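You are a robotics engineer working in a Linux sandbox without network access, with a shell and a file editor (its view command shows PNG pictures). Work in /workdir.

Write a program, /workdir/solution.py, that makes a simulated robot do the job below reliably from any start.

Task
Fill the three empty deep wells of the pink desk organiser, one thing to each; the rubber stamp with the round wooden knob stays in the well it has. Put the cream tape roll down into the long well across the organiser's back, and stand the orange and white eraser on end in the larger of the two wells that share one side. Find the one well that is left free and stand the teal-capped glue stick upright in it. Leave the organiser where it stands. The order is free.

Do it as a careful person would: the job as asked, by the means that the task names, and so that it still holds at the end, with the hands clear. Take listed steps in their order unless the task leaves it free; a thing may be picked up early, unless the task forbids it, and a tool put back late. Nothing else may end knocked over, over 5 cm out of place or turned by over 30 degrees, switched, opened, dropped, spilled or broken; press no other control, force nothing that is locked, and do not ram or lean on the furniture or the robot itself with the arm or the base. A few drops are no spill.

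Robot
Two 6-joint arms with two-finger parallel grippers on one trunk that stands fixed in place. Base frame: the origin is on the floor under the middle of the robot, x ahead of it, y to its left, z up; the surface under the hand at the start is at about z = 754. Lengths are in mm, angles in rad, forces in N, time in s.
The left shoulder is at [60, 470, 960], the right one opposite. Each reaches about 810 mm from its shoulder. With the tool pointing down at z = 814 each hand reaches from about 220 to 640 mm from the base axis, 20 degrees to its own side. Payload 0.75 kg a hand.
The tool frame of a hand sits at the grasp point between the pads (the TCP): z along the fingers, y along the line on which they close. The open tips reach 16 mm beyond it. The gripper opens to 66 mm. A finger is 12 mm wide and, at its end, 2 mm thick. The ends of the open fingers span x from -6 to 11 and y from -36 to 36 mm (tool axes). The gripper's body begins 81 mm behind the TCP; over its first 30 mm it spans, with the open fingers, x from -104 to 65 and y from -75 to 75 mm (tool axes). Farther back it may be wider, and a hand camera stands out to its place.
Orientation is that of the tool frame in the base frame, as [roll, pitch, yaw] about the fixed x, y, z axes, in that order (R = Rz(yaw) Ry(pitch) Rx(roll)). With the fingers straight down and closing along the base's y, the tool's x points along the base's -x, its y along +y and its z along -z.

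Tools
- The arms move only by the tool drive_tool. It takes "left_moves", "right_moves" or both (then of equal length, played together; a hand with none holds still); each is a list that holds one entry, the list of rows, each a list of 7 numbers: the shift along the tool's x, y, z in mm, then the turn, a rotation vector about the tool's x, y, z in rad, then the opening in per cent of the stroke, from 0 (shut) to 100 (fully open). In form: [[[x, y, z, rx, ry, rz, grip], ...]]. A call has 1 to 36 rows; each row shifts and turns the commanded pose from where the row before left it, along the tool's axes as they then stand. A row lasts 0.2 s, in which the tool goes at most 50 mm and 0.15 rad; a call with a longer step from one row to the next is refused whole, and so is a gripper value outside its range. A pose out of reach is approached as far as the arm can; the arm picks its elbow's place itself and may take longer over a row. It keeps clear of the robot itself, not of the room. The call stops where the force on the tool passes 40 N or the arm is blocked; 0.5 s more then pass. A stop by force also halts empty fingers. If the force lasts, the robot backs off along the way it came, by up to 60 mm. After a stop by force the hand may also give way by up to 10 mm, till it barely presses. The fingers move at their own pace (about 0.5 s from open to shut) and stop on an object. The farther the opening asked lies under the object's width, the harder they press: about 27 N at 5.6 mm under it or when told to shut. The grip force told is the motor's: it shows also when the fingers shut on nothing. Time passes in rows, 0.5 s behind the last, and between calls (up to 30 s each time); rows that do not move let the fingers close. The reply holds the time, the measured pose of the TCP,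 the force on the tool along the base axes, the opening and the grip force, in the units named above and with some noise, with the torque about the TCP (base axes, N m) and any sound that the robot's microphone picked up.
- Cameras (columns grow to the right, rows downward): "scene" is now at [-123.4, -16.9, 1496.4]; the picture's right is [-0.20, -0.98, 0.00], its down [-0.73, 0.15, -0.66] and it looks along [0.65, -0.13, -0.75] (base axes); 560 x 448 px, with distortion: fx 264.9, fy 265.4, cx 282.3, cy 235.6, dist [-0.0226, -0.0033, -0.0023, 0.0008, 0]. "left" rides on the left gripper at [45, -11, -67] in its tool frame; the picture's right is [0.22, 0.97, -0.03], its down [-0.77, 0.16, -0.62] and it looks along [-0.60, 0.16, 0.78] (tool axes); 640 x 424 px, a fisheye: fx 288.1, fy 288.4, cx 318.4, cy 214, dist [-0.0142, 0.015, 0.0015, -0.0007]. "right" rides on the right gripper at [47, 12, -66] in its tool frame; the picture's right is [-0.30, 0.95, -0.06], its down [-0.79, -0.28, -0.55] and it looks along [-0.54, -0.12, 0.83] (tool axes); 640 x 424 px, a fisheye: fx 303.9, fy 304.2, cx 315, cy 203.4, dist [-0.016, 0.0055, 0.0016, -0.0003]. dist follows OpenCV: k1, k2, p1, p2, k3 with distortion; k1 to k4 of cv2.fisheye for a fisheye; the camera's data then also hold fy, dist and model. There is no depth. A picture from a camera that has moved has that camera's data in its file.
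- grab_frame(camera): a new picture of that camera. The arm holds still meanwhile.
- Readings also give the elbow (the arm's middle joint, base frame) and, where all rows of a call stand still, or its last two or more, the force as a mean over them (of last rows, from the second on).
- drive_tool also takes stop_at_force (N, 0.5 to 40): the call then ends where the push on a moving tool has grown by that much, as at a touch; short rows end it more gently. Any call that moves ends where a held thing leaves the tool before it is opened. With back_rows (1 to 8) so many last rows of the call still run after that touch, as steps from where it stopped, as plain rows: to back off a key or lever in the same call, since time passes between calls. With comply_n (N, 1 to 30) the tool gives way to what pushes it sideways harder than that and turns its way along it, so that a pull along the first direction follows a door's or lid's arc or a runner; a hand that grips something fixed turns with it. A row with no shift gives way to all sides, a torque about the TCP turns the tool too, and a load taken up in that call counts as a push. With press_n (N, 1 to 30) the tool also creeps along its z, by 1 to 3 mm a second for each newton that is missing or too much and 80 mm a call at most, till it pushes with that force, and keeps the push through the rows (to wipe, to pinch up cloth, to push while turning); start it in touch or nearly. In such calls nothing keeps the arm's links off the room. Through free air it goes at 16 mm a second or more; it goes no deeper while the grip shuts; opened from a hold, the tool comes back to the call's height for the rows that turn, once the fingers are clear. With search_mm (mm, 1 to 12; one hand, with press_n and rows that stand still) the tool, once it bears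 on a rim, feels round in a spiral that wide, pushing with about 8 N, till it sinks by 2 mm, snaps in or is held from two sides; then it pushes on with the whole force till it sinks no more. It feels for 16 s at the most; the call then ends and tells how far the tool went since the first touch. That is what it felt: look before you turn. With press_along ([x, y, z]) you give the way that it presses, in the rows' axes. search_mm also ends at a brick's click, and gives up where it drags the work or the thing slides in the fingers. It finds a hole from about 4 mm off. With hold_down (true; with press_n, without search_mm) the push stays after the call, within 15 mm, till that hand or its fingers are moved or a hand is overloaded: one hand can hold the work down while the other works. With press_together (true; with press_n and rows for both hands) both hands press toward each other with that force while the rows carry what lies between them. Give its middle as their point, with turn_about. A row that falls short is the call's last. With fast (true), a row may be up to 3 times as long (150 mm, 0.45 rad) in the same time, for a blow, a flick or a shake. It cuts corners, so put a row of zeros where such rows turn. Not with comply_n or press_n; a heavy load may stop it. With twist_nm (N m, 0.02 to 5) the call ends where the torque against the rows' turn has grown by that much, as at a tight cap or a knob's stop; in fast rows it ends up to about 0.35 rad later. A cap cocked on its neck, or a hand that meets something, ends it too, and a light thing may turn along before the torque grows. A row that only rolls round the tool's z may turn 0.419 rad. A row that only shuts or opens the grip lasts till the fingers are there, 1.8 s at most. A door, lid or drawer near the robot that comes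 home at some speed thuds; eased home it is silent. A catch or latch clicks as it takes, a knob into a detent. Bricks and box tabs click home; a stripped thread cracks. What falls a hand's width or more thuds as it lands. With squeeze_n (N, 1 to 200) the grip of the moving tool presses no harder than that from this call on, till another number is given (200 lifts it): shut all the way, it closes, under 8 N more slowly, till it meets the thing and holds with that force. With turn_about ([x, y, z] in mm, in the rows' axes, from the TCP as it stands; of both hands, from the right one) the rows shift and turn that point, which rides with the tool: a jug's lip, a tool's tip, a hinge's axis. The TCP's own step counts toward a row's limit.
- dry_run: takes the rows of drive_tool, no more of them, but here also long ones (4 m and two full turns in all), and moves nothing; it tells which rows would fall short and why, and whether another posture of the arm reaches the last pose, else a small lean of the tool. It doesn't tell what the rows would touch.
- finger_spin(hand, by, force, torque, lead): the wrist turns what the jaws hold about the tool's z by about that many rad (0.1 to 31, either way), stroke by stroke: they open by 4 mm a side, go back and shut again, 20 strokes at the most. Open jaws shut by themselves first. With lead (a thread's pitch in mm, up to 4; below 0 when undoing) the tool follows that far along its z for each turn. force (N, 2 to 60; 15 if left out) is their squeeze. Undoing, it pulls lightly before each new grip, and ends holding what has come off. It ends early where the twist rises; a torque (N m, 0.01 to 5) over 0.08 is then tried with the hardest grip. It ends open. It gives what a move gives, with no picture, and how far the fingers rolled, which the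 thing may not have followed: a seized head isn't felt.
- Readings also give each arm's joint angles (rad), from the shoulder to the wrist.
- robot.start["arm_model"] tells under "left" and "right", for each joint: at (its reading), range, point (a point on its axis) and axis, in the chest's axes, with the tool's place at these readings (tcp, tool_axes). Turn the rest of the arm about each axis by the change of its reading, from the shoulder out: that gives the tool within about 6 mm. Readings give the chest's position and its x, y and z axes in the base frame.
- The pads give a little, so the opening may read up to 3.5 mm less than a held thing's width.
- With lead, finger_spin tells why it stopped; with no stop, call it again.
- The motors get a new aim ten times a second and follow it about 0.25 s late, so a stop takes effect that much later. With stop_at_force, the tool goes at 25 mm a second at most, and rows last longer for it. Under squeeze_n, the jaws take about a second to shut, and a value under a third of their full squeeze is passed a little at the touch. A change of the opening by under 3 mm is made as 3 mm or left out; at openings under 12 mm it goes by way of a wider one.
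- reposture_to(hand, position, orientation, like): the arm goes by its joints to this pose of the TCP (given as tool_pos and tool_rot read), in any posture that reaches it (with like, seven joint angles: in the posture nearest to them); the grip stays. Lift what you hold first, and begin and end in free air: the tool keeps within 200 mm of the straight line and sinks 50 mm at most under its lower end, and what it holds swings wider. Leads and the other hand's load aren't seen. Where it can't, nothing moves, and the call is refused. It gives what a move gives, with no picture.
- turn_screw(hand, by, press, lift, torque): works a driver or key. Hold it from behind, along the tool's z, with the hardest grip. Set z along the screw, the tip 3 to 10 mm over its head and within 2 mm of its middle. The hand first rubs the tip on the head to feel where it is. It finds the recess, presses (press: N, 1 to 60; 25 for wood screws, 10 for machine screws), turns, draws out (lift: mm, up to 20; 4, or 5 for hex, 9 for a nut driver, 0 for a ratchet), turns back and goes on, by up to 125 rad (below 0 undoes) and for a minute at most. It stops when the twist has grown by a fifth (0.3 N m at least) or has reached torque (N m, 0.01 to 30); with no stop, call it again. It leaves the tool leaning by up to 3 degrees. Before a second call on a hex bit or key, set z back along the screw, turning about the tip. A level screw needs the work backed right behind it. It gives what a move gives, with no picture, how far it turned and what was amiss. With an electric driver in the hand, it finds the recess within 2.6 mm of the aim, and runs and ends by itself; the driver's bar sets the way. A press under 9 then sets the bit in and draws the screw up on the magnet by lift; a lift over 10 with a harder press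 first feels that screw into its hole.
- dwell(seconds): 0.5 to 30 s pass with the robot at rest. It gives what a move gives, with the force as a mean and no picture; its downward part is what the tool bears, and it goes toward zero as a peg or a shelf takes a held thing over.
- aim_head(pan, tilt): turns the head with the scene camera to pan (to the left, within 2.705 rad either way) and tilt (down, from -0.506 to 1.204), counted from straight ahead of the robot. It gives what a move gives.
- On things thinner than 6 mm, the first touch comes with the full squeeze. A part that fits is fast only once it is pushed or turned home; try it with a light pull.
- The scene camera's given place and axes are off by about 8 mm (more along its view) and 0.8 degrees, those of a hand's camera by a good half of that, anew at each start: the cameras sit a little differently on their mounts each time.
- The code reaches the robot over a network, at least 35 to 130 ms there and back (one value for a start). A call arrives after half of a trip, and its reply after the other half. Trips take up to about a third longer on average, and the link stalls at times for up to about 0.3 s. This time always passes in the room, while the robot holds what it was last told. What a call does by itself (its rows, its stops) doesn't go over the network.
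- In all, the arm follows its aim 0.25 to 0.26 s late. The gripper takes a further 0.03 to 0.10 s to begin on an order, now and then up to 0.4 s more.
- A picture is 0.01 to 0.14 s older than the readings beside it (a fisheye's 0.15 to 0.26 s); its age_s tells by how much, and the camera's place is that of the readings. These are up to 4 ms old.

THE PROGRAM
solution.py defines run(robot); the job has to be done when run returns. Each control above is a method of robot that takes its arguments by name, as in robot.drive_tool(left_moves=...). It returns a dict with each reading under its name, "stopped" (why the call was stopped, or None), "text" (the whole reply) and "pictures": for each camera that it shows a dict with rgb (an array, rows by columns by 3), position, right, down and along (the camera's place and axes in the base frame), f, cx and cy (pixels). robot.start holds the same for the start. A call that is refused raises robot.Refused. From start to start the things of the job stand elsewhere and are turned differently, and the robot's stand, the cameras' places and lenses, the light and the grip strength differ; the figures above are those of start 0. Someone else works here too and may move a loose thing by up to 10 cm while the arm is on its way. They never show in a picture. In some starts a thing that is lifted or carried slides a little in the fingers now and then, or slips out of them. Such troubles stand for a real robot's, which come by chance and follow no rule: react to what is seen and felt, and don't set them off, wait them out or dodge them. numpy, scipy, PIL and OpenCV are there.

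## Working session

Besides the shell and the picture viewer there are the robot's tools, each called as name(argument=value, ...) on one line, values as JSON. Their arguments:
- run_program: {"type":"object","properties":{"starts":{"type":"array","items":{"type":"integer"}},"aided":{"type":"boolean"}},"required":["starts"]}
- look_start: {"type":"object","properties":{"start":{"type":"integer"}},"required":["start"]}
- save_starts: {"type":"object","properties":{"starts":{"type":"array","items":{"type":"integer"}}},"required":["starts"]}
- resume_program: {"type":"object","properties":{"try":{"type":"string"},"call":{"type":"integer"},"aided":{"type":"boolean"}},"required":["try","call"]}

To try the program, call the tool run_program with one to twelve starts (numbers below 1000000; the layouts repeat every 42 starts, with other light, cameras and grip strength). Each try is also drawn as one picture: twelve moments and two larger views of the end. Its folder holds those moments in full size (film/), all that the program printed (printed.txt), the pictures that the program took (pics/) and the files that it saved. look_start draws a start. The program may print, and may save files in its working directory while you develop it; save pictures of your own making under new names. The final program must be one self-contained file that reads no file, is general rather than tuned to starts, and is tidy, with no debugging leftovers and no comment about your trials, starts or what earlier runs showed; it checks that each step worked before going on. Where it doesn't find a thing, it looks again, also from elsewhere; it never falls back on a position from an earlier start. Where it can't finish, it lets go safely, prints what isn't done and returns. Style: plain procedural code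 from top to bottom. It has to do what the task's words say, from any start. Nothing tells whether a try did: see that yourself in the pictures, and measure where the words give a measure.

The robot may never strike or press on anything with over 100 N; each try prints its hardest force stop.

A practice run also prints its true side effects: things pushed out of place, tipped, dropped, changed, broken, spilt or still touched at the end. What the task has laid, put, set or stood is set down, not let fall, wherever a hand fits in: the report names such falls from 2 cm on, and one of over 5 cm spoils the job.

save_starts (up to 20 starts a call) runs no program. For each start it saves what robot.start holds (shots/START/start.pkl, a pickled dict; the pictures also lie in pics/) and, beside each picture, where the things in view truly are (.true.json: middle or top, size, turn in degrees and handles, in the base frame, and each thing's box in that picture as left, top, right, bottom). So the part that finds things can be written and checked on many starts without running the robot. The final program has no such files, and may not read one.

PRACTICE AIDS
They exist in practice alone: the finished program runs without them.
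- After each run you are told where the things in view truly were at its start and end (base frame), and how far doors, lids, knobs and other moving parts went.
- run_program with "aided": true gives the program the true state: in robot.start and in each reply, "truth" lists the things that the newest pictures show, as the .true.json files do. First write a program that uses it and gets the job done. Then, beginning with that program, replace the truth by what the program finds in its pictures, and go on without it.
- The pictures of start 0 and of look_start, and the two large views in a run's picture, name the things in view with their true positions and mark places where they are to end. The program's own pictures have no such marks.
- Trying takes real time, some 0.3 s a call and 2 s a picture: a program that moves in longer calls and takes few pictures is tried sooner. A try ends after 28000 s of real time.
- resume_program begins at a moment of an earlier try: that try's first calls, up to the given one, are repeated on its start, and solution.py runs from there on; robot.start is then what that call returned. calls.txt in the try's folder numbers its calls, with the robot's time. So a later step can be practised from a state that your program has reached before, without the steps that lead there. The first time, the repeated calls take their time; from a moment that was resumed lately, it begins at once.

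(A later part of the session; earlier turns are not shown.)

View /tmp/m.png

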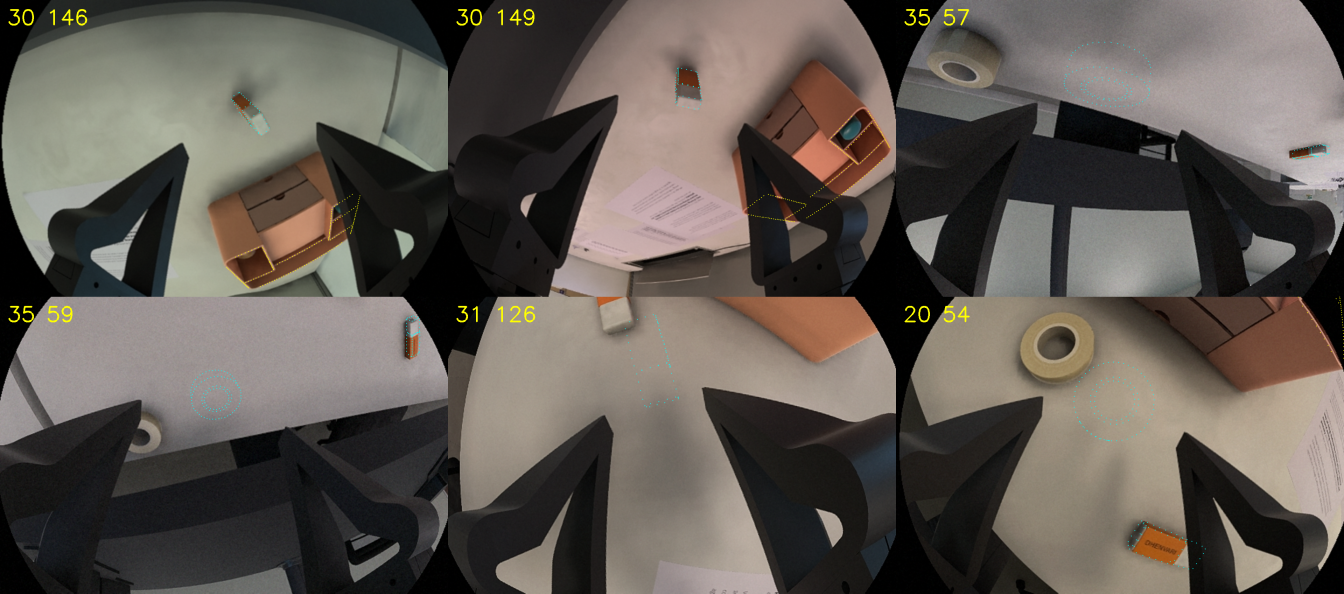

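```bash
cd /workdir && wc -l src/*.py && cat src/h_handle.py src/z_run.py
```

```text
  136 src/a_geom.py
   90 src/b_shapes.py
  445 src/c_vision.py
  120 src/d_clear.py
  167 src/e_motion.py
  272 src/f_survey.py
  153 src/g_plan.py
  213 src/h_handle.py
   12 src/z_run.py
 1608 total
# ------------------------------------------------------------------ checking

def well_mouth(name):
    return np.r_[WELL[name].mean(0), RIM_HEIGHT]


def check_still_there(cell, arm, name):
    """Makes sure that a close view shows the thing about where it was, and notes its exact pose."""
    view = take_view(cell, arm)
    before, to_camera = cell['things'][name], inverse(view['camera'])
    numbers, clarity = track(view, name, lambda n: to_camera @ raised(slid(before, n), n[..., 3]), [5, 5, 0.15, 1.5])
    if clarity.mean() < 0.36:
        raise RuntimeError('the %s has moved' % name)
    cell['things'][name] = raised(slid(before, numbers), numbers[3])


def slid_in_fingers(numbers):
    """A shift, and turns about the point between the fingertips."""
    turns = turn('y', numbers[..., 4]) @ turn('x', numbers[..., 3]) @ turn('z', numbers[..., 5])
    return shift(numbers[..., :3]) @ about([TIP_X, 0, TIP_Z], turns)


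def has_slid(arm, view):
    """Tells whether the held thing has slid or swung between the fingers, and notes how."""
    name, before = arm['holds'], arm['held at']

    def pose_at(numbers):
        poses = slid_in_fingers(numbers) @ arm['held at']
        gripped = depth_inside(name, apply(inverse(poses), grid([-1.5, 8.2], [0], [TIP_Z - 8, TIP_Z]))).max(-1) > -1
        return inverse(arm['mount']) @ np.where(gripped[..., None, None], poses, arm['held at'])

    unmoved = (track(view, name, pose_at, [1, 0.8, 1, 0.012, 0.015, 0.012])[1] - 0.3).sum()
    for share in (0.7, 0.9):
        numbers, clarity = track(view, name, pose_at, [11, 0.8, 11, 0.015, 0.22, 0.015])
        far = length(numbers * [1, 0, 1, 0, 30, 0]) > 3.5
        if not far or clarity.mean() < 0.45 or share * (clarity - 0.3).sum() < unmoved:
            break
        arm['held at'], unmoved = arm['mount'] @ pose_at(numbers * [1, 0, 1, 0, 1, 0]), (clarity - 0.3).sum()
    return arm['held at'] is not before


def check_hold(cell, arm):
    """Makes sure that the thing is still held as it was, and gives the view that shows it."""
    view = take_view(cell, arm)
    if has_slid(arm, view):
        raise RuntimeError('the %s slid in the fingers' % arm['holds'])
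    return view


def area_in_well(cell, view, name):
    """How many square mm of what shows through the well's mouth are far less red than its walls."""
    mouth = grid(*(WELL[name] + [[2], [-2]]).T, [RIM_HEIGHT])
    inside = hull_mask(view['picture'], apply(inverse(view['camera']) @ cell['organiser'], mouth))
    inside &= ~view['robot'] & ~grown(~view['organiser'], 12)
    red = view['tints'][0]
    if not inside.any():
        return 0.0
    other = inside & (red < (-0.15 if name == 'glue stick' else 0.55 * np.percentile(red[inside], 70)))
    scale = length(apply(cell['organiser'], mouth).mean(0) - view['camera'][:3, 3]) / view['picture']['f']
    return sum(blob.sum() for blob in blobs(~grown(~other, 1), 5)[:1]) * scale ** 2


def shows_in_well(cell, name):
    """Looks into the thing's well, from up to three places."""
    point = apply(cell['organiser'], [well_mouth(name)])[0]
    for distance, slants in ((160, FROM_ABOVE), (125, FROM_ABOVE), (170, ANY_SLANT)):
        view = look_at(cell, nearest_arm(cell, point), point, distance, slants)
        if note_organiser(cell, view, well_mouth(name)) is not None and area_in_well(cell, view, name) > 30:
            return True
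    return False


def search_for(cell, name):
    """Looks for a thing with the head, and then with the hands all round the organiser."""
    park(cell)
    if name in note_things(cell, take_view(cell), [name]):
        return
    for point in apply(cell['organiser'], grid([0, 200, -200], [-170, -300, 0, 170], [0])):
        if name in note_things(cell, look_at(cell, nearest_arm(cell, point), point, 300, ANY_SLANT), [name]):
            return
    raise RuntimeError('the %s is nowhere in view' % name)


# ------------------------------------------------------------------ taking and putting

def plan_take(cell, name):
    """Looks at the thing from near by, if need be with both hands, and chooses how to take it."""
    arm = nearest_arm(cell, cell['things'][name][:3, 3])
    for _ in range(3):
        point, looked_with = cell['things'][name][:3, 3], arm
        if name not in note_things(cell, look_at(cell, arm, point, 180, ASLANT), [name]):
            del cell['things'][name]
            raise RuntimeError('the %s is not where it was' % name)
        arm, approach, grasp = choose_take(cell, name)
        if arm is looked_with and length(cell['things'][name][:3, 3] - point) < 40:
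            break
    return arm, approach, grasp


def take(cell, name):
    """Picks the thing up, and gives the arm that holds it."""
    arm, approach, grasp = plan_take(cell, name)
    width = grasp_width(name, grasp)
    park(cell, arm)
    set_opening(cell, arm, width + OPEN_TO_TAKE)
    travel(cell, arm, joints_for(arm, backed_off(cell['things'][name] @ approach)), 2 * FINE)
    check_still_there(cell, arm, name)
    for short in (20, 0):
        glide(cell, arm, cell['things'][name] @ approach @ shift([0, 0, -short]), FINE)
    check_still_there(cell, arm, name)
    tool = true_pose(arm, arm['joints'])
    set_opening(cell, arm, 0)
    if not -4 < arm['opening'] - width < 2.5:
        set_opening(cell, arm, width + OPEN_TO_TAKE)
        raise RuntimeError('the fingers missed the %s' % name)
    off = to_vector(about([-TIP_X, 0, -TIP_Z], inverse(tool) @ cell['things'].pop(name) @ approach))
    arm['holds'], arm['held at'] = name, slid_in_fingers(off * [1, 0, 1, 0, 1, 0]) @ inverse(grasp)
    arm['taken at'], arm['tries'] = tool, 0
    glide(cell, arm, raised(tool, LIFT))
    return arm


def let_go(cell, arm):
    """Opens the fingers just enough, and gives the thing's width."""
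    width = grasp_width(arm['holds'], inverse(arm['held at']))
    arm['holds'] = None
    set_opening(cell, arm, width + OPEN_TO_RELEASE)
    return width


def put_on_desk(cell, arm, spot):
    name, tool = arm['holds'], spot @ inverse(arm['held at'])
    travel(cell, arm, joints_for(arm, raised(tool, LIFT)), 3 * FINE)
    check_hold(cell, arm)
    if glide_till_touch(cell, arm, raised(tool, 10), FINE):
        glide_till_touch(cell, arm, raised(tool, -1.5))
    cell['things'][name] = spot
    set_opening(cell, arm, let_go(cell, arm) + OPEN_TO_TAKE)
    glide(cell, arm, backed_off(tool))


def put_back(cell):
    """Sets down whatever is held where it was taken."""
    for arm in cell['arms']:
        if arm['holds']:
            pose = arm['taken at'] @ arm['held at']
            put_on_desk(cell, arm, max(pose, resting(arm['holds'], pose, cell['desk']), key=lambda spot: spot[2, 3]))


def put_into_well(cell, arm, tool):
    name, lowest = arm['holds'], inverse(cell['organiser']) @ tool
    depth = RIM_HEIGHT - apply(lowest @ arm['held at'], SURFACE[name])[:, 2].min()
    travel(cell, arm, joints_for(arm, highest_over(cell, arm, raised(tool, depth + ENTRY_GAP), 18)), 3 * FINE)
    moved = note_organiser(cell, check_hold(cell, arm), well_mouth(name))
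    if moved is None:
        glide(cell, arm, raised(tool, depth + 8))
        moved = note_organiser(cell, check_hold(cell, arm), well_mouth(name))
    if moved is not None and moved > 10:
        raise RuntimeError('the organiser has moved')
    for height in (depth + 5, depth - 16):
        glide(cell, arm, raised(cell['organiser'] @ lowest, height), 1.5 * FINE)
    note_organiser(cell, check_hold(cell, arm), well_mouth(name))
    tool = cell['organiser'] @ lowest
    glide(cell, arm, raised(tool, 12), FINE)
    glide_till_touch(cell, arm, tool)
    let_go(cell, arm)
    glide(cell, arm, raised(tool, depth + ENTRY_GAP))


def next_step(cell, name):
    """Brings the thing one step nearer to its well; tells whether it is seen in there."""
    arm = next((arm for arm in cell['arms'] if arm['holds'] == name), None)
    if arm is None:
        put_back(cell)
        if name not in cell['things']:
            if shows_in_well(cell, name):
                return True
            search_for(cell, name)
        arm = take(cell, name)
    has_slid(arm, take_view(cell, arm))
    arm['tries'] += 1
    desk_cost, spot = choose_spot(cell, arm)
    well_cost, tool = way_into_well(cell, arm, name, inverse(arm['held at']), 10)
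    if arm['tries'] > 3 or not np.isfinite(min(desk_cost, well_cost)):
        put_back(cell)
    elif well_cost < desk_cost + 8:
        put_into_well(cell, arm, tool)
    else:
        put_on_desk(cell, arm, spot)
    return False


def clear_hands(cell):
    put_back(cell)
    for arm in cell['arms']:
        back_out(cell, arm)
    park(cell)
    return True


def keep_trying(cell, times, step, *arguments):
    """Repeats a step, each time from free air, till it tells that it is done; tells whether it did."""
    for _ in range(times):
        try:
            for arm in cell['arms']:
                back_out(cell, arm)
            if step(cell, *arguments):
                return True
        except (RuntimeError, cell['robot'].Refused) as trouble:
            print('Setback: %s.' % trouble)
    return False


def run(robot):
    cell = {'robot': robot, 'arms': [new_arm(robot.start, hand) for hand in HANDS], 'desk': USUAL_DESK_HEIGHT,
            'head error': np.zeros(3), 'things': {}, 'well costs': {}, 'chance': np.random.default_rng(0)}
    not_done = list(NAMES)
    if keep_trying(cell, 3, survey):
        for name in NAMES * 2:
            if name in not_done and keep_trying(cell, 12, next_step, name):
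                not_done.remove(name)
    if not keep_trying(cell, 4, clear_hands):
        print('Not done: the hands are not clear.')
    for name in not_done:
        print('Not done: the %s is not in its well.' % name)
```

```bash
cd /workdir && cat src/c_vision.py
```

```text
# ------------------------------------------------------------------ cameras

def given_camera_pose(picture):
    pose = shift(picture['position'])
    axes = np.array([picture['right'], picture['down'], picture['along']], float).T
    pose[:3, :3] = Rotation.from_matrix(axes).as_matrix()
    return pose


def radial_terms(k, a, b):
    """The scale and the two offsets of the plain lens model at (a, b)."""
    r2 = np.minimum(a * a + b * b, 4.0)
    return (1 + r2 * (k[0] + r2 * (k[1] + r2 * k[4])),
            2 * k[2] * a * b + k[3] * (r2 + 2 * a * a), k[2] * (r2 + 2 * b * b) + 2 * k[3] * a * b)


def project(picture, points):
    """Pixels of points given in the camera's frame."""
    k = picture['dist']
    x, y, z = np.moveaxis(points, -1, 0)
    if picture['model'] == 'fisheye':
        radius = np.maximum(np.hypot(x, y), 1e-9)
        angle = np.arctan2(radius, z)
        scale = angle * np.polyval([*k[3::-1], 1], np.minimum(angle, 1.4) ** 2) / radius
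        a, b = x * scale, y * scale
    else:
        a, b = x / np.maximum(z, 1), y / np.maximum(z, 1)
        scale, da, db = radial_terms(k, a, b)
        a, b = a * scale + da, b * scale + db
    return np.stack([picture['f'] * a + picture['cx'], picture['fy'] * b + picture['cy']], -1)


def rays(picture, pixels):
    """Unit directions, in the camera's frame, of pixels."""
    k = picture['dist']
    x = (pixels[..., 0] - picture['cx']) / picture['f']
    y = (pixels[..., 1] - picture['cy']) / picture['fy']
    if picture['model'] == 'fisheye':
        angle = radius = np.maximum(np.hypot(x, y), 1e-9)
        for _ in range(12):
            angle = (angle + radius / np.polyval([*k[3::-1], 1], np.minimum(angle, 1.4) ** 2)) / 2
        return np.stack([x / radius * np.sin(angle), y / radius * np.sin(angle), np.cos(angle)], -1)
    a, b = x, y
    for _ in range(12):
        scale, da, db = radial_terms(k, a, b)
        a, b = (x - da) / scale, (y - db) / scale
    return unit(np.stack([a, b, np.ones_like(a)], -1))


def on_level(camera, directions, height):
    """Where rays of a camera meet a level plane; rays that rise end far away."""
    directions = directions @ camera[:3, :3].T
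    return camera[:3, 3] + directions * ((height - camera[2, 3]) / np.minimum(directions[..., 2:], -1e-3))


def sample(image, pixels, outside=np.nan):
    return map_coordinates(image, [pixels[..., 1], pixels[..., 0]], order=1, cval=outside, output=float)


def edge_normals(picture, pose, points, directions):
    """Pixels of points on a model's edges, and the edges' normals in the picture."""
    pixels = project(picture, apply(pose, points))
    along = unit(project(picture, apply(pose, points + directions)) - pixels)
    return pixels, along[:, ::-1] * [-1, 1]


def direction_kinds(normals):
    """Which of eight directions, over half a turn, each normal is nearest to."""
    return np.round(np.arctan2(normals[:, 1], normals[:, 0]) * 8 / np.pi).astype(int) % 8


def profiles(image, pixels, normals, steps):
    """The image across each edge point, averaged a little along the edge."""
    across = pixels[:, None] + normals[:, None] * steps[:, None]
    along = (normals[:, ::-1] * [1, -1])[:, None]
    return np.mean([sample(image, across + along * k) for k in (-1.5, -0.5, 0.5, 1.5)], 0)


def hull_mask(picture, corners, grow=0):
    """The part of the picture that the convex hull of a few corners (camera frame) covers."""
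    mask = np.zeros(picture['rgb'].shape[:2], np.uint8)
    between = np.linspace(corners[:, None], corners[None], 7).reshape(-1, 3)
    between = between[between[:, 2] > 0]
    if len(between) > 2:
        cv2.fillConvexPoly(mask, cv2.convexHull(project(picture, between).round().astype(np.int32)), 1)
    return grown(mask, grow)


def grown(mask, pixels):
    return cv2.dilate(mask.astype(np.uint8), np.ones((2 * pixels + 1, 2 * pixels + 1), np.uint8)) > 0


# ------------------------------------------------------------------ seeing the fingers

def finger_outline(opening):
    """Points on the open fingers' outline, its direction there and a way into the finger."""
    points, directions, inward = [], [], []
    for side in (-1, 1):
        corners = finger_corners(np.linspace(2, 34, 12), opening, side)
        for edge in (corners[0], corners[3]):
            points.append(edge)
            directions.append(np.tile(unit(edge[1] - edge[0]), (12, 1)))
            inward.append(corners.mean(0) - edge)
        points.append(grid(np.linspace(0, 6.7, 5), [side * opening / 2], [TIP_Z]))
        directions.append(np.tile([1, 0, 0], (5, 1)))
        inward.append(np.tile([0, 3 * side, 0], (5, 1)))
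    return np.vstack(points), np.vstack(directions), np.vstack(inward)


def fit_mount(picture, mount, opening):
    """The camera's pose in the tool frame, from the fingers' outline, and how many points agree."""
    points, directions, inward = finger_outline(opening)
    grey = gaussian_filter(picture['rgb'].mean(2), 0.7)

    def outward(pose):
        pixels, normals = edge_normals(picture, inverse(pose), points, directions)
        away = pixels - project(picture, apply(inverse(pose), points + inward))
        return pixels, normals * np.sign((away * normals).sum(1))[:, None]

    normals = outward(mount)[1]
    offsets = grid(np.arange(-12, 13), np.arange(-12, 13), np.arange(-18, 19, 2))
    tried = project(picture, apply(inverse(mount), points) - offsets[:, None])
    level = gaussian_filter(np.log(grey + 25), 1.0)
    contrast = np.nan_to_num(sample(level, tried + 2.5 * normals) - sample(level, tried - 2.5 * normals))
    error = np.r_[offsets[np.clip(contrast, -0.5, 0.5).mean(1).argmax()], 0, 0, 0]
    spread = np.array([3, 3, 5, 0.005, 0.005, 0.005])
    for reach in (5, 2.5):
        pixels, normals = outward(mount @ from_vector(error))
        steps = np.arange(-reach - 1, reach + 1.01, 0.125)
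        profile = profiles(grey, pixels, normals, steps)
        rise = np.nan_to_num(profile[:, 16:] - profile[:, :-16])
        found, clear = pixels + normals * steps[8:-8][rise.argmax(1), None], rise.max(1) > 12

        def misfit(vector):
            moved = project(picture, apply(inverse(mount @ from_vector(vector)), points))
            return np.r_[((moved - found) * normals).sum(1)[clear] / 0.3, vector / spread]

        result = least_squares(misfit, error, loss='cauchy', f_scale=2.5, x_scale=spread)
        error = result.x
    return mount @ from_vector(error), int((np.abs(result.fun[:-6]) < 2).sum())


def finger_mask(picture, mount, opening):
    """The part of a hand camera's picture that its own fingers cover."""
    mask = np.zeros(picture['rgb'].shape[:2], bool)
    for side, depths in itertools.product((-1, 1), ([0, 25], [25, 49], [49, 62], [62, 85])):
        corners = finger_corners(depths, opening, side).reshape(-1, 3)
        mask |= hull_mask(picture, apply(inverse(mount), corners), 3)
    return mask


# ------------------------------------------------------------------ seeing the organiser

def rim_image(picture):
    """An image in which the rims stand out from both the desk and the wells."""
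    rgb = picture['rgb'].astype(np.float32)
    return rgb[..., 0] - 0.55 * rgb[..., 1]


def search_rims(picture, pose, span=60):
    """A rough pose of the organiser (camera frame), slid and turned onto the bright lines."""
    image = rim_image(picture)
    smooth = gaussian_filter(picture['rgb'].astype(np.float32), (1.5, 1.5, 0))
    reddish = smooth[..., 0] > 1.15 * smooth[..., 1] + 4
    if not reddish.any():
        return pose
    xx, xy, yy = [gaussian_filter(image, 1.8, order=order) / (0.04 * np.median(image[reddish]))
                  for order in ((0, 2), (1, 1), (2, 0))]
    lines = []
    for angle in np.arange(8) * np.pi / 8:
        c, s = np.cos(angle), np.sin(angle)
        ridge = (np.clip(-(c * c * xx + 2 * c * s * xy + s * s * yy), 0, 1) * reddish).astype(np.float32)
        lines.append(np.pad(cv2.blur(cv2.dilate(ridge, np.ones((3, 3))), (3, 3)), 2 * span))
    best, middle = -1.0, apply(pose, [[0, 0, RIM_HEIGHT]])[0]
    for angle, farther in grid(np.radians(np.arange(-12, 13, 2)), np.linspace(-0.07, 0.07, 5)):
        tried = shift(farther * middle) @ pose @ turn('z', angle)
        pixels, normals = edge_normals(picture, tried, RIM[::2], RIM_DIRECTION[::2])
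        votes = np.zeros((2 * span + 1, 2 * span + 1), np.float32)
        for (u, v), kind in zip(pixels.round().astype(int), direction_kinds(normals)):
            if -span <= u < image.shape[1] + span and -span <= v < image.shape[0] + span:
                votes += lines[kind][v + span:v + 3 * span + 1, u + span:u + 3 * span + 1]
        if votes.max() > best:
            best, chosen = votes.max(), tried
            target = pixels + np.unravel_index(votes.argmax(), votes.shape)[::-1] - span

    def misfit(vector):
        moved = project(picture, apply(from_vector(vector) @ chosen, RIM[::2]))
        return np.r_[(moved - target).ravel() / 10, vector[:3] / 8]

    return from_vector(least_squares(misfit, np.zeros(6), x_scale=[1, 1, 1, 0.01, 0.01, 0.01]).x) @ chosen


def fit_rims(picture, pose, hidden):
    """The organiser's exact pose in the camera frame, or None if its rims aren't where they should be."""
    image = gaussian_filter(rim_image(picture), 0.7)
    for reach in (7, 3, 3):
        pixels, normals = edge_normals(picture, pose, RIM, RIM_DIRECTION)
        in_view = sample(hidden.astype(float), pixels, 1.0) == 0
        stride = np.clip(0.7 * picture['f'] / length(apply(pose, RIM)), 0.8, 2.5)[:, None]
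        steps = np.arange(-reach - 4, reach + 4.01, 0.25)
        profile = profiles(image, pixels, normals * stride, steps)
        middle, before, after = profile[:, 16:-16], profile[:, :-32], profile[:, 32:]
        height = np.nan_to_num(middle - np.maximum(before, after) / 2 - (before + after) / 4, nan=-1)
        peak = np.nan_to_num(middle - (profile[:, 6:-26] + profile[:, 26:-6]) / 2, nan=-1)
        near = np.abs(np.arange(height.shape[1]) - height.argmax(1)[:, None]) <= 6
        found = pixels + normals * stride * steps[16:-16][np.where(near, peak, -9).argmax(1), None]
        clear = in_view & (height.max(1) > 4)
        if clear.sum() < 40:
            return None

        def misfit(vector):
            moved = project(picture, apply(pose @ about([0, 0, RIM_HEIGHT], from_vector(vector)), RIM))
            return ((moved - found) * normals / stride).sum(1)[clear]

        result = least_squares(misfit, np.zeros(6), loss='cauchy', f_scale=reach / 6,
                               x_scale=[1, 1, 1, 0.01, 0.01, 0.01])
        pose = pose @ about([0, 0, RIM_HEIGHT], from_vector(result.x))
    agreeing = (np.abs(result.fun) < 0.8).sum()
    return pose if agreeing >= max(50, 0.65 * in_view.sum()) else None


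# ------------------------------------------------------------------ seeing the loose things

def tints(picture):
    """How much redder, yellower and lighter than the desk each pixel is, as logarithms."""
    rgb = cv2.GaussianBlur(picture['rgb'].astype(np.float32), (0, 0), 1.0) + 4
    darkest = rgb.min(2)
    logs = np.log(rgb / np.median(rgb[darkest >= np.percentile(darkest, 75)], 0))
    red, yellow, light = logs[..., 0] - logs[..., 1], logs[..., 1] - logs[..., 2], logs[..., 1]
    grey = ((np.abs(red) < 0.08) & (np.abs(yellow) < 0.11) & (light > -0.6)).astype(np.float32)
    return red, yellow - cv2.blur(yellow * grey, (121, 121)) / (cv2.blur(grey, (121, 121)) + 0.02), light


def colour_mask(view, name):
    red, yellow, light = view['tints']
    if name == 'organiser':
        return (red > 0.17) & (yellow < 0.08 + 0.4 * red) & (light > -2.2)
    if name == 'glue stick':
        return (red < -0.3) & (yellow > -0.3) & (light > -1.8)
    if name == 'tape roll':
        return (yellow > 0.06 + 0.5 * np.maximum(red - 0.05, 0)) & (red > -0.04) & (red < 0.22) & (light > -1.0)
    orange = yellow > 0.05 + 0.36 * np.minimum(red, 0.7)
    return (red > 0.22) & (orange | ~view['organiser']) & (light > -2.0)


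def blobs(mask, least):
    """The connected parts of a mask that have at least so many pixels, the largest first."""
    mask = cv2.morphologyEx(mask.astype(np.uint8), cv2.MORPH_CLOSE, np.ones((3, 3), np.uint8))
    count, labels, stats, _ = cv2.connectedComponentsWithStats(mask)
    order = sorted(range(1, count), key=lambda label: -stats[label, cv2.CC_STAT_AREA])
    return [labels == label for label in order[:8] if stats[label, cv2.CC_STAT_AREA] >= least]


def outline_rays(view, blob):
    """Rays through a blob's outline, moved onto the sharpest change of colour next to it."""
    contour = max(cv2.findContours(blob.astype(np.uint8), cv2.RETR_EXTERNAL, cv2.CHAIN_APPROX_NONE)[0], key=len)
    filled = cv2.drawContours(np.zeros(blob.shape, np.float32), [contour], 0, 1.0, -1)
    pixels = contour[::1 + len(contour) // 160, 0]
    pixels = pixels[~view['hidden'][pixels[:, 1], pixels[:, 0]]].astype(float)
    slopes = np.gradient(cv2.GaussianBlur(filled, (0, 0), 2.5))[::-1]
    normals = -unit(np.stack([sample(slope, pixels, 0) for slope in slopes], -1))
    steps = np.arange(-3, 3.51, 0.25)
    rgb = cv2.GaussianBlur(view['picture']['rgb'].astype(np.float32), (0, 0), 0.6)
    profile = np.stack([profiles(rgb[..., c], pixels, normals, steps) for c in range(3)], -1)
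    change = profile[:, 6:] - profile[:, :-6]
    change = length(change - 0.6 * change.mean(2, keepdims=True))
    whole = np.isfinite(change).all(1)
    return rays(view['picture'], (pixels + normals * steps[3:-3][np.nan_to_num(change).argmax(1), None])[whole])


def hull_order(points):
    """The numbers of those points (camera frame) that make up their outline."""
    flat = points / (points @ unit(points.mean(0)))[:, None]
    return cv2.convexHull(flat[:, :2].astype(np.float32) * 1000, returnPoints=False)[:, 0]


def hull_misfit(outline, points):
    """The angle by which each ray passes outside the convex hull of points (camera frame)."""
    hull = points[hull_order(points)]
    normals = unit(np.cross(hull, np.roll(hull, 1, 0)))
    return (outline @ (normals * -np.sign(normals @ points.mean(0))[:, None]).T).max(1)


def outline_misfit(name, outline, pose):
    """The angle from each ray to the nearest border of the thing's colour, at a pose in the camera frame."""
    eye = -pose[:3, 3] @ pose[:3, :3]
    misfits = np.array([np.ones(len(outline))] + [hull_misfit(outline, apply(pose, points))
                                                  for points, faces in COLOURED[name]
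                                                  if (eye - points[0]) @ faces >= 0])
    return misfits[np.abs(misfits).argmin(0), np.arange(len(outline))]


def fit_outline(view, name, outline, pose_at, spread):
    """Fits the numbers of pose_at, which gives the thing's pose in the camera frame, to its outline.

    Each number is expected near 0, within its spread. Gives the pose and a cost that is near 0 for
    a perfect fit and 1 or more for none.
    """
    spread, scale = np.asarray(spread, float), view['picture']['f']

    def misfit(numbers, soft):
        off = outline_misfit(name, outline, pose_at(numbers)) * scale
        return np.r_[np.sign(off) * soft * np.sqrt(np.log1p((off / soft) ** 2)), 1.5 * numbers / spread]

    numbers = np.zeros(len(spread))
    for soft in (5.0, 0.7):
        numbers = least_squares(misfit, numbers, args=(soft,), x_scale=spread, max_nfev=20, ftol=1e-3).x
    pose = pose_at(numbers)
    off = outline_misfit(name, outline, pose) * scale
    return pose, np.mean(off ** 2 / (off ** 2 + 1.5))


def hull_area(pixels):
    return cv2.contourArea(cv2.convexHull(pixels.astype(np.float32)))


def white_end_contrast(view, pose):
    """How much lighter the lying eraser's white end is than the shadow round it, if it has this pose."""
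    flat = np.abs(pose[2, :3]) < 0.5
    border = np.vstack([grid([-1, 1], [-1, 1], np.linspace(0.45, 0.9, 5)), grid([-0.4, 0.4], [-0.4, 0.4], [1])])
    top = np.where(flat, border * (HALF['eraser'] - 2.5), pose[2, :3] * HALF['eraser'])
    foot = np.where(flat, border * (HALF['eraser'] + 1.5), -pose[2, :3] * HALF['eraser'])
    light = np.where(view['hidden'], np.nan, view['tints'][2])
    contrast = sample(light, pixels_of(view, apply(pose, top))) - sample(light, pixels_of(view, apply(pose, foot)))
    return np.clip(np.nan_to_num(contrast, nan=0.1), -0.4, 0.4).mean()


def label_contrast(view, pose):
    """How patchy the picture is where the glue stick's printed body would be, if it has this pose."""
    points = apply(pose, rings([(8, z) for z in np.linspace(-46, 0, 24)], 6)).reshape(24, 6, 3)
    light = sample(np.where(view['robot'], np.nan, view['tints'][2]), pixels_of(view, points))
    return np.nan_to_num(np.minimum(np.abs(light[3:-3] - (light[:-6] + light[6:]) / 2), 0.2), nan=0.03).mean()


def pixels_of(view, points):
    return project(view['picture'], apply(inverse(view['camera']), points))


def find_on_desk(view, name, level, mask, before):
    """The pose of a thing that rests on a level and shows in the mask of its colour, or None.

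    It is taken to rest on the same face as in the pose before, unless another fits clearly better.
    """
    to_camera = inverse(view['camera'])
    middle_before = apply(resting(name, before, level), COLOURED_POINTS[name])[:, 2].mean()
    best, least = None, 0.6
    for blob in blobs(mask, 12):
        pixels, outline = np.argwhere(blob)[:, ::-1], outline_rays(view, blob)
        if len(outline) < 10:
            continue
        whole = not (blob & view['hidden']).any()
        direction, area = rays(view['picture'], pixels.mean(0)), hull_area(pixels) + len(outline) / 2
        for rank, rest in enumerate(RESTS[name]):
            looks_round = rank == 0 and name in ('glue stick', 'tape roll')
            guesses = resting(name, turn('z', np.arange(1 if looks_round else 24) * np.pi / 12) @ rest, level)
            middles = apply(guesses, COLOURED_POINTS[name]).mean(1)
            guesses = shift(on_level(view['camera'], direction, middles[0, 2]) - middles) @ guesses
            rough = [np.abs(outline_misfit(name, outline, to_camera @ guess)).mean() for guess in guesses]
            on_end = name == 'eraser' and rank >= 2
            for guess in guesses[:12:2] if on_end else guesses[np.argmin(rough) % 12::12]:
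                if not 0.25 < area / hull_area(pixels_of(view, apply(guess, COLOURED_POINTS[name]))) < 1.8:
                    continue
                pose, cost = fit_outline(view, name, outline, lambda n: to_camera @ slid(guess, n),
                                         [20, 20, 0.001 if looks_round else 1])
                pose = view['camera'] @ pose
                filled = area / hull_area(pixels_of(view, apply(pose, COLOURED_POINTS[name])))
                cost += max(0, (0.75 if whole else 0.45) - filled)
                cost += (0.06 + 100 / area) * (abs(middles[0, 2] - middle_before) > 3)
                if name == 'eraser' and not on_end:
                    cost += 0.1 - min(white_end_contrast(view, pose), 0.15)
                if name == 'glue stick' and not looks_round:
                    cost += 5 * max(0.06 - label_contrast(view, pose), 0)
                if cost < least:
                    best, least = pose, cost
    return best


def edge_points(name, pose):
    """Points on the thing's visible edges at a pose in the camera frame, and the steps between them."""
    eye, points, directions = -pose[:3, 3] @ pose[:3, :3], [], []
    for corners, faces in COLOURED[name] + PLAIN[name]:
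        if (eye - corners[0]) @ faces >= 0:
            hull = corners[hull_order(apply(pose, corners))]
            for first, last in zip(hull, np.roll(hull, 1, 0)):
                count = int(length(last - first) / 3) + 1
                points.append(np.linspace(first, last, 2 * count + 1)[1::2])
                directions.append(np.tile((last - first) / count, (count, 1)))
    points, directions = np.vstack(points), np.vstack(directions)
    visible = depth_inside(name, points + 8 * unit(eye - points)) < 0.9
    return points[visible], directions[visible]


def slopes_across(image, blur):
    """The steepness of an image with several channels in each of eight directions."""
    du, dv = [gaussian_filter(image, (blur, blur, 0), order=order) for order in ((0, 1, 0), (1, 0, 0))]
    return np.array([length(du * np.cos(angle) + dv * np.sin(angle)) for angle in np.arange(8) * np.pi / 8], np.float32)


def edge_images(view, name):
    """How clear an edge each pixel is, from 0 to 1, by direction. Borders of the thing's colour count most."""
    slopes = slopes_across(np.log(view['picture']['rgb'].astype(np.float32) + 30), 1.3)
    slopes = np.maximum(slopes - 0.7 * gaussian_filter(slopes, (0, 4, 4)), 0) / (2.5 * np.median(slopes))
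    coloured = cv2.medianBlur(colour_mask(view, name).astype(np.uint8), 5)[..., None].astype(np.float32)
    return slopes ** 2 / (slopes ** 2 + 1) * np.minimum(0.5 + 4 * slopes_across(coloured, 2.5), 1)


def edge_clarity(view, name, edges, pose):
    """How clear the picture's edge is in each small patch that an edge of the thing crosses."""
    points, directions = edge_points(name, pose)
    points = np.vstack(np.linspace(points - directions / 2, points + directions / 2, 8))
    pixels, normals = edge_normals(view['picture'], pose, points, np.tile(directions, (8, 1)))
    used = sample(view['robot'].astype(float), pixels, 1.0) == 0
    u, v = pixels[used].round().astype(int).T
    patches = np.unique(u // 5 * 1000 + v // 5, return_inverse=True)[1]
    clarity = np.zeros(patches.max(initial=0) + 1)
    np.maximum.at(clarity, patches, edges[direction_kinds(normals[used]), v, u])
    return clarity


def track(view, name, pose_at, spread):
    """Finds the numbers of pose_at, near 0 within their spread, that put the thing's edges on the picture's.

    pose_at gives poses in the camera frame. Also gives how clear the edges are there, patch by patch.
    """
    picture, edges = view['picture'], edge_images(view, name)
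    chance, best = np.random.default_rng(0), np.zeros((1, len(spread)))
    for count, scale, reach in ((7000, 1, 11), (3000, 0.2, 7), (2000, 0.1, 3), (1000, 0.05, 1), (600, 0.03, 1)):
        points, directions = edge_points(name, pose_at(best[0]))
        pixels, normals = edge_normals(picture, pose_at(best[0]), points, directions)
        used = np.flatnonzero(sample(view['robot'].astype(float), pixels, 1.0) == 0)[::1 + reach // 6]
        if len(used) < 8:
            break
        weights = length(project(picture, apply(pose_at(best[0]), points + directions)) - pixels)[used]
        images = np.array([cv2.blur(cv2.dilate(image, np.ones((reach, reach))), (reach, reach)) for image in edges])
        images[:, view['robot']] = images[:, [0, -1]] = images[..., [0, -1]] = 0.3
        first, second, third = best[chance.integers(len(best), size=(3, count))]
        noise = chance.normal(0, spread, first.shape) * scale * chance.random((count, 1)) ** 0.5
        tried = np.vstack([best, first + noise + (second - third) * chance.random((count, 1)) ** 3])
        pixels = project(picture, apply(pose_at(tried), points[used]).astype(np.float32))
        u, v = np.clip(pixels, 0, np.array(edges.shape[:0:-1]) - 1).round().astype(int).T
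        scores = np.average(images[direction_kinds(normals[used])[:, None], v, u], 0, weights)
        best = tried[np.argsort(0.02 * length(tried / spread) - scores)[:count // 60]]
    return best[0], edge_clarity(view, name, edges, pose_at(best[0]))
```

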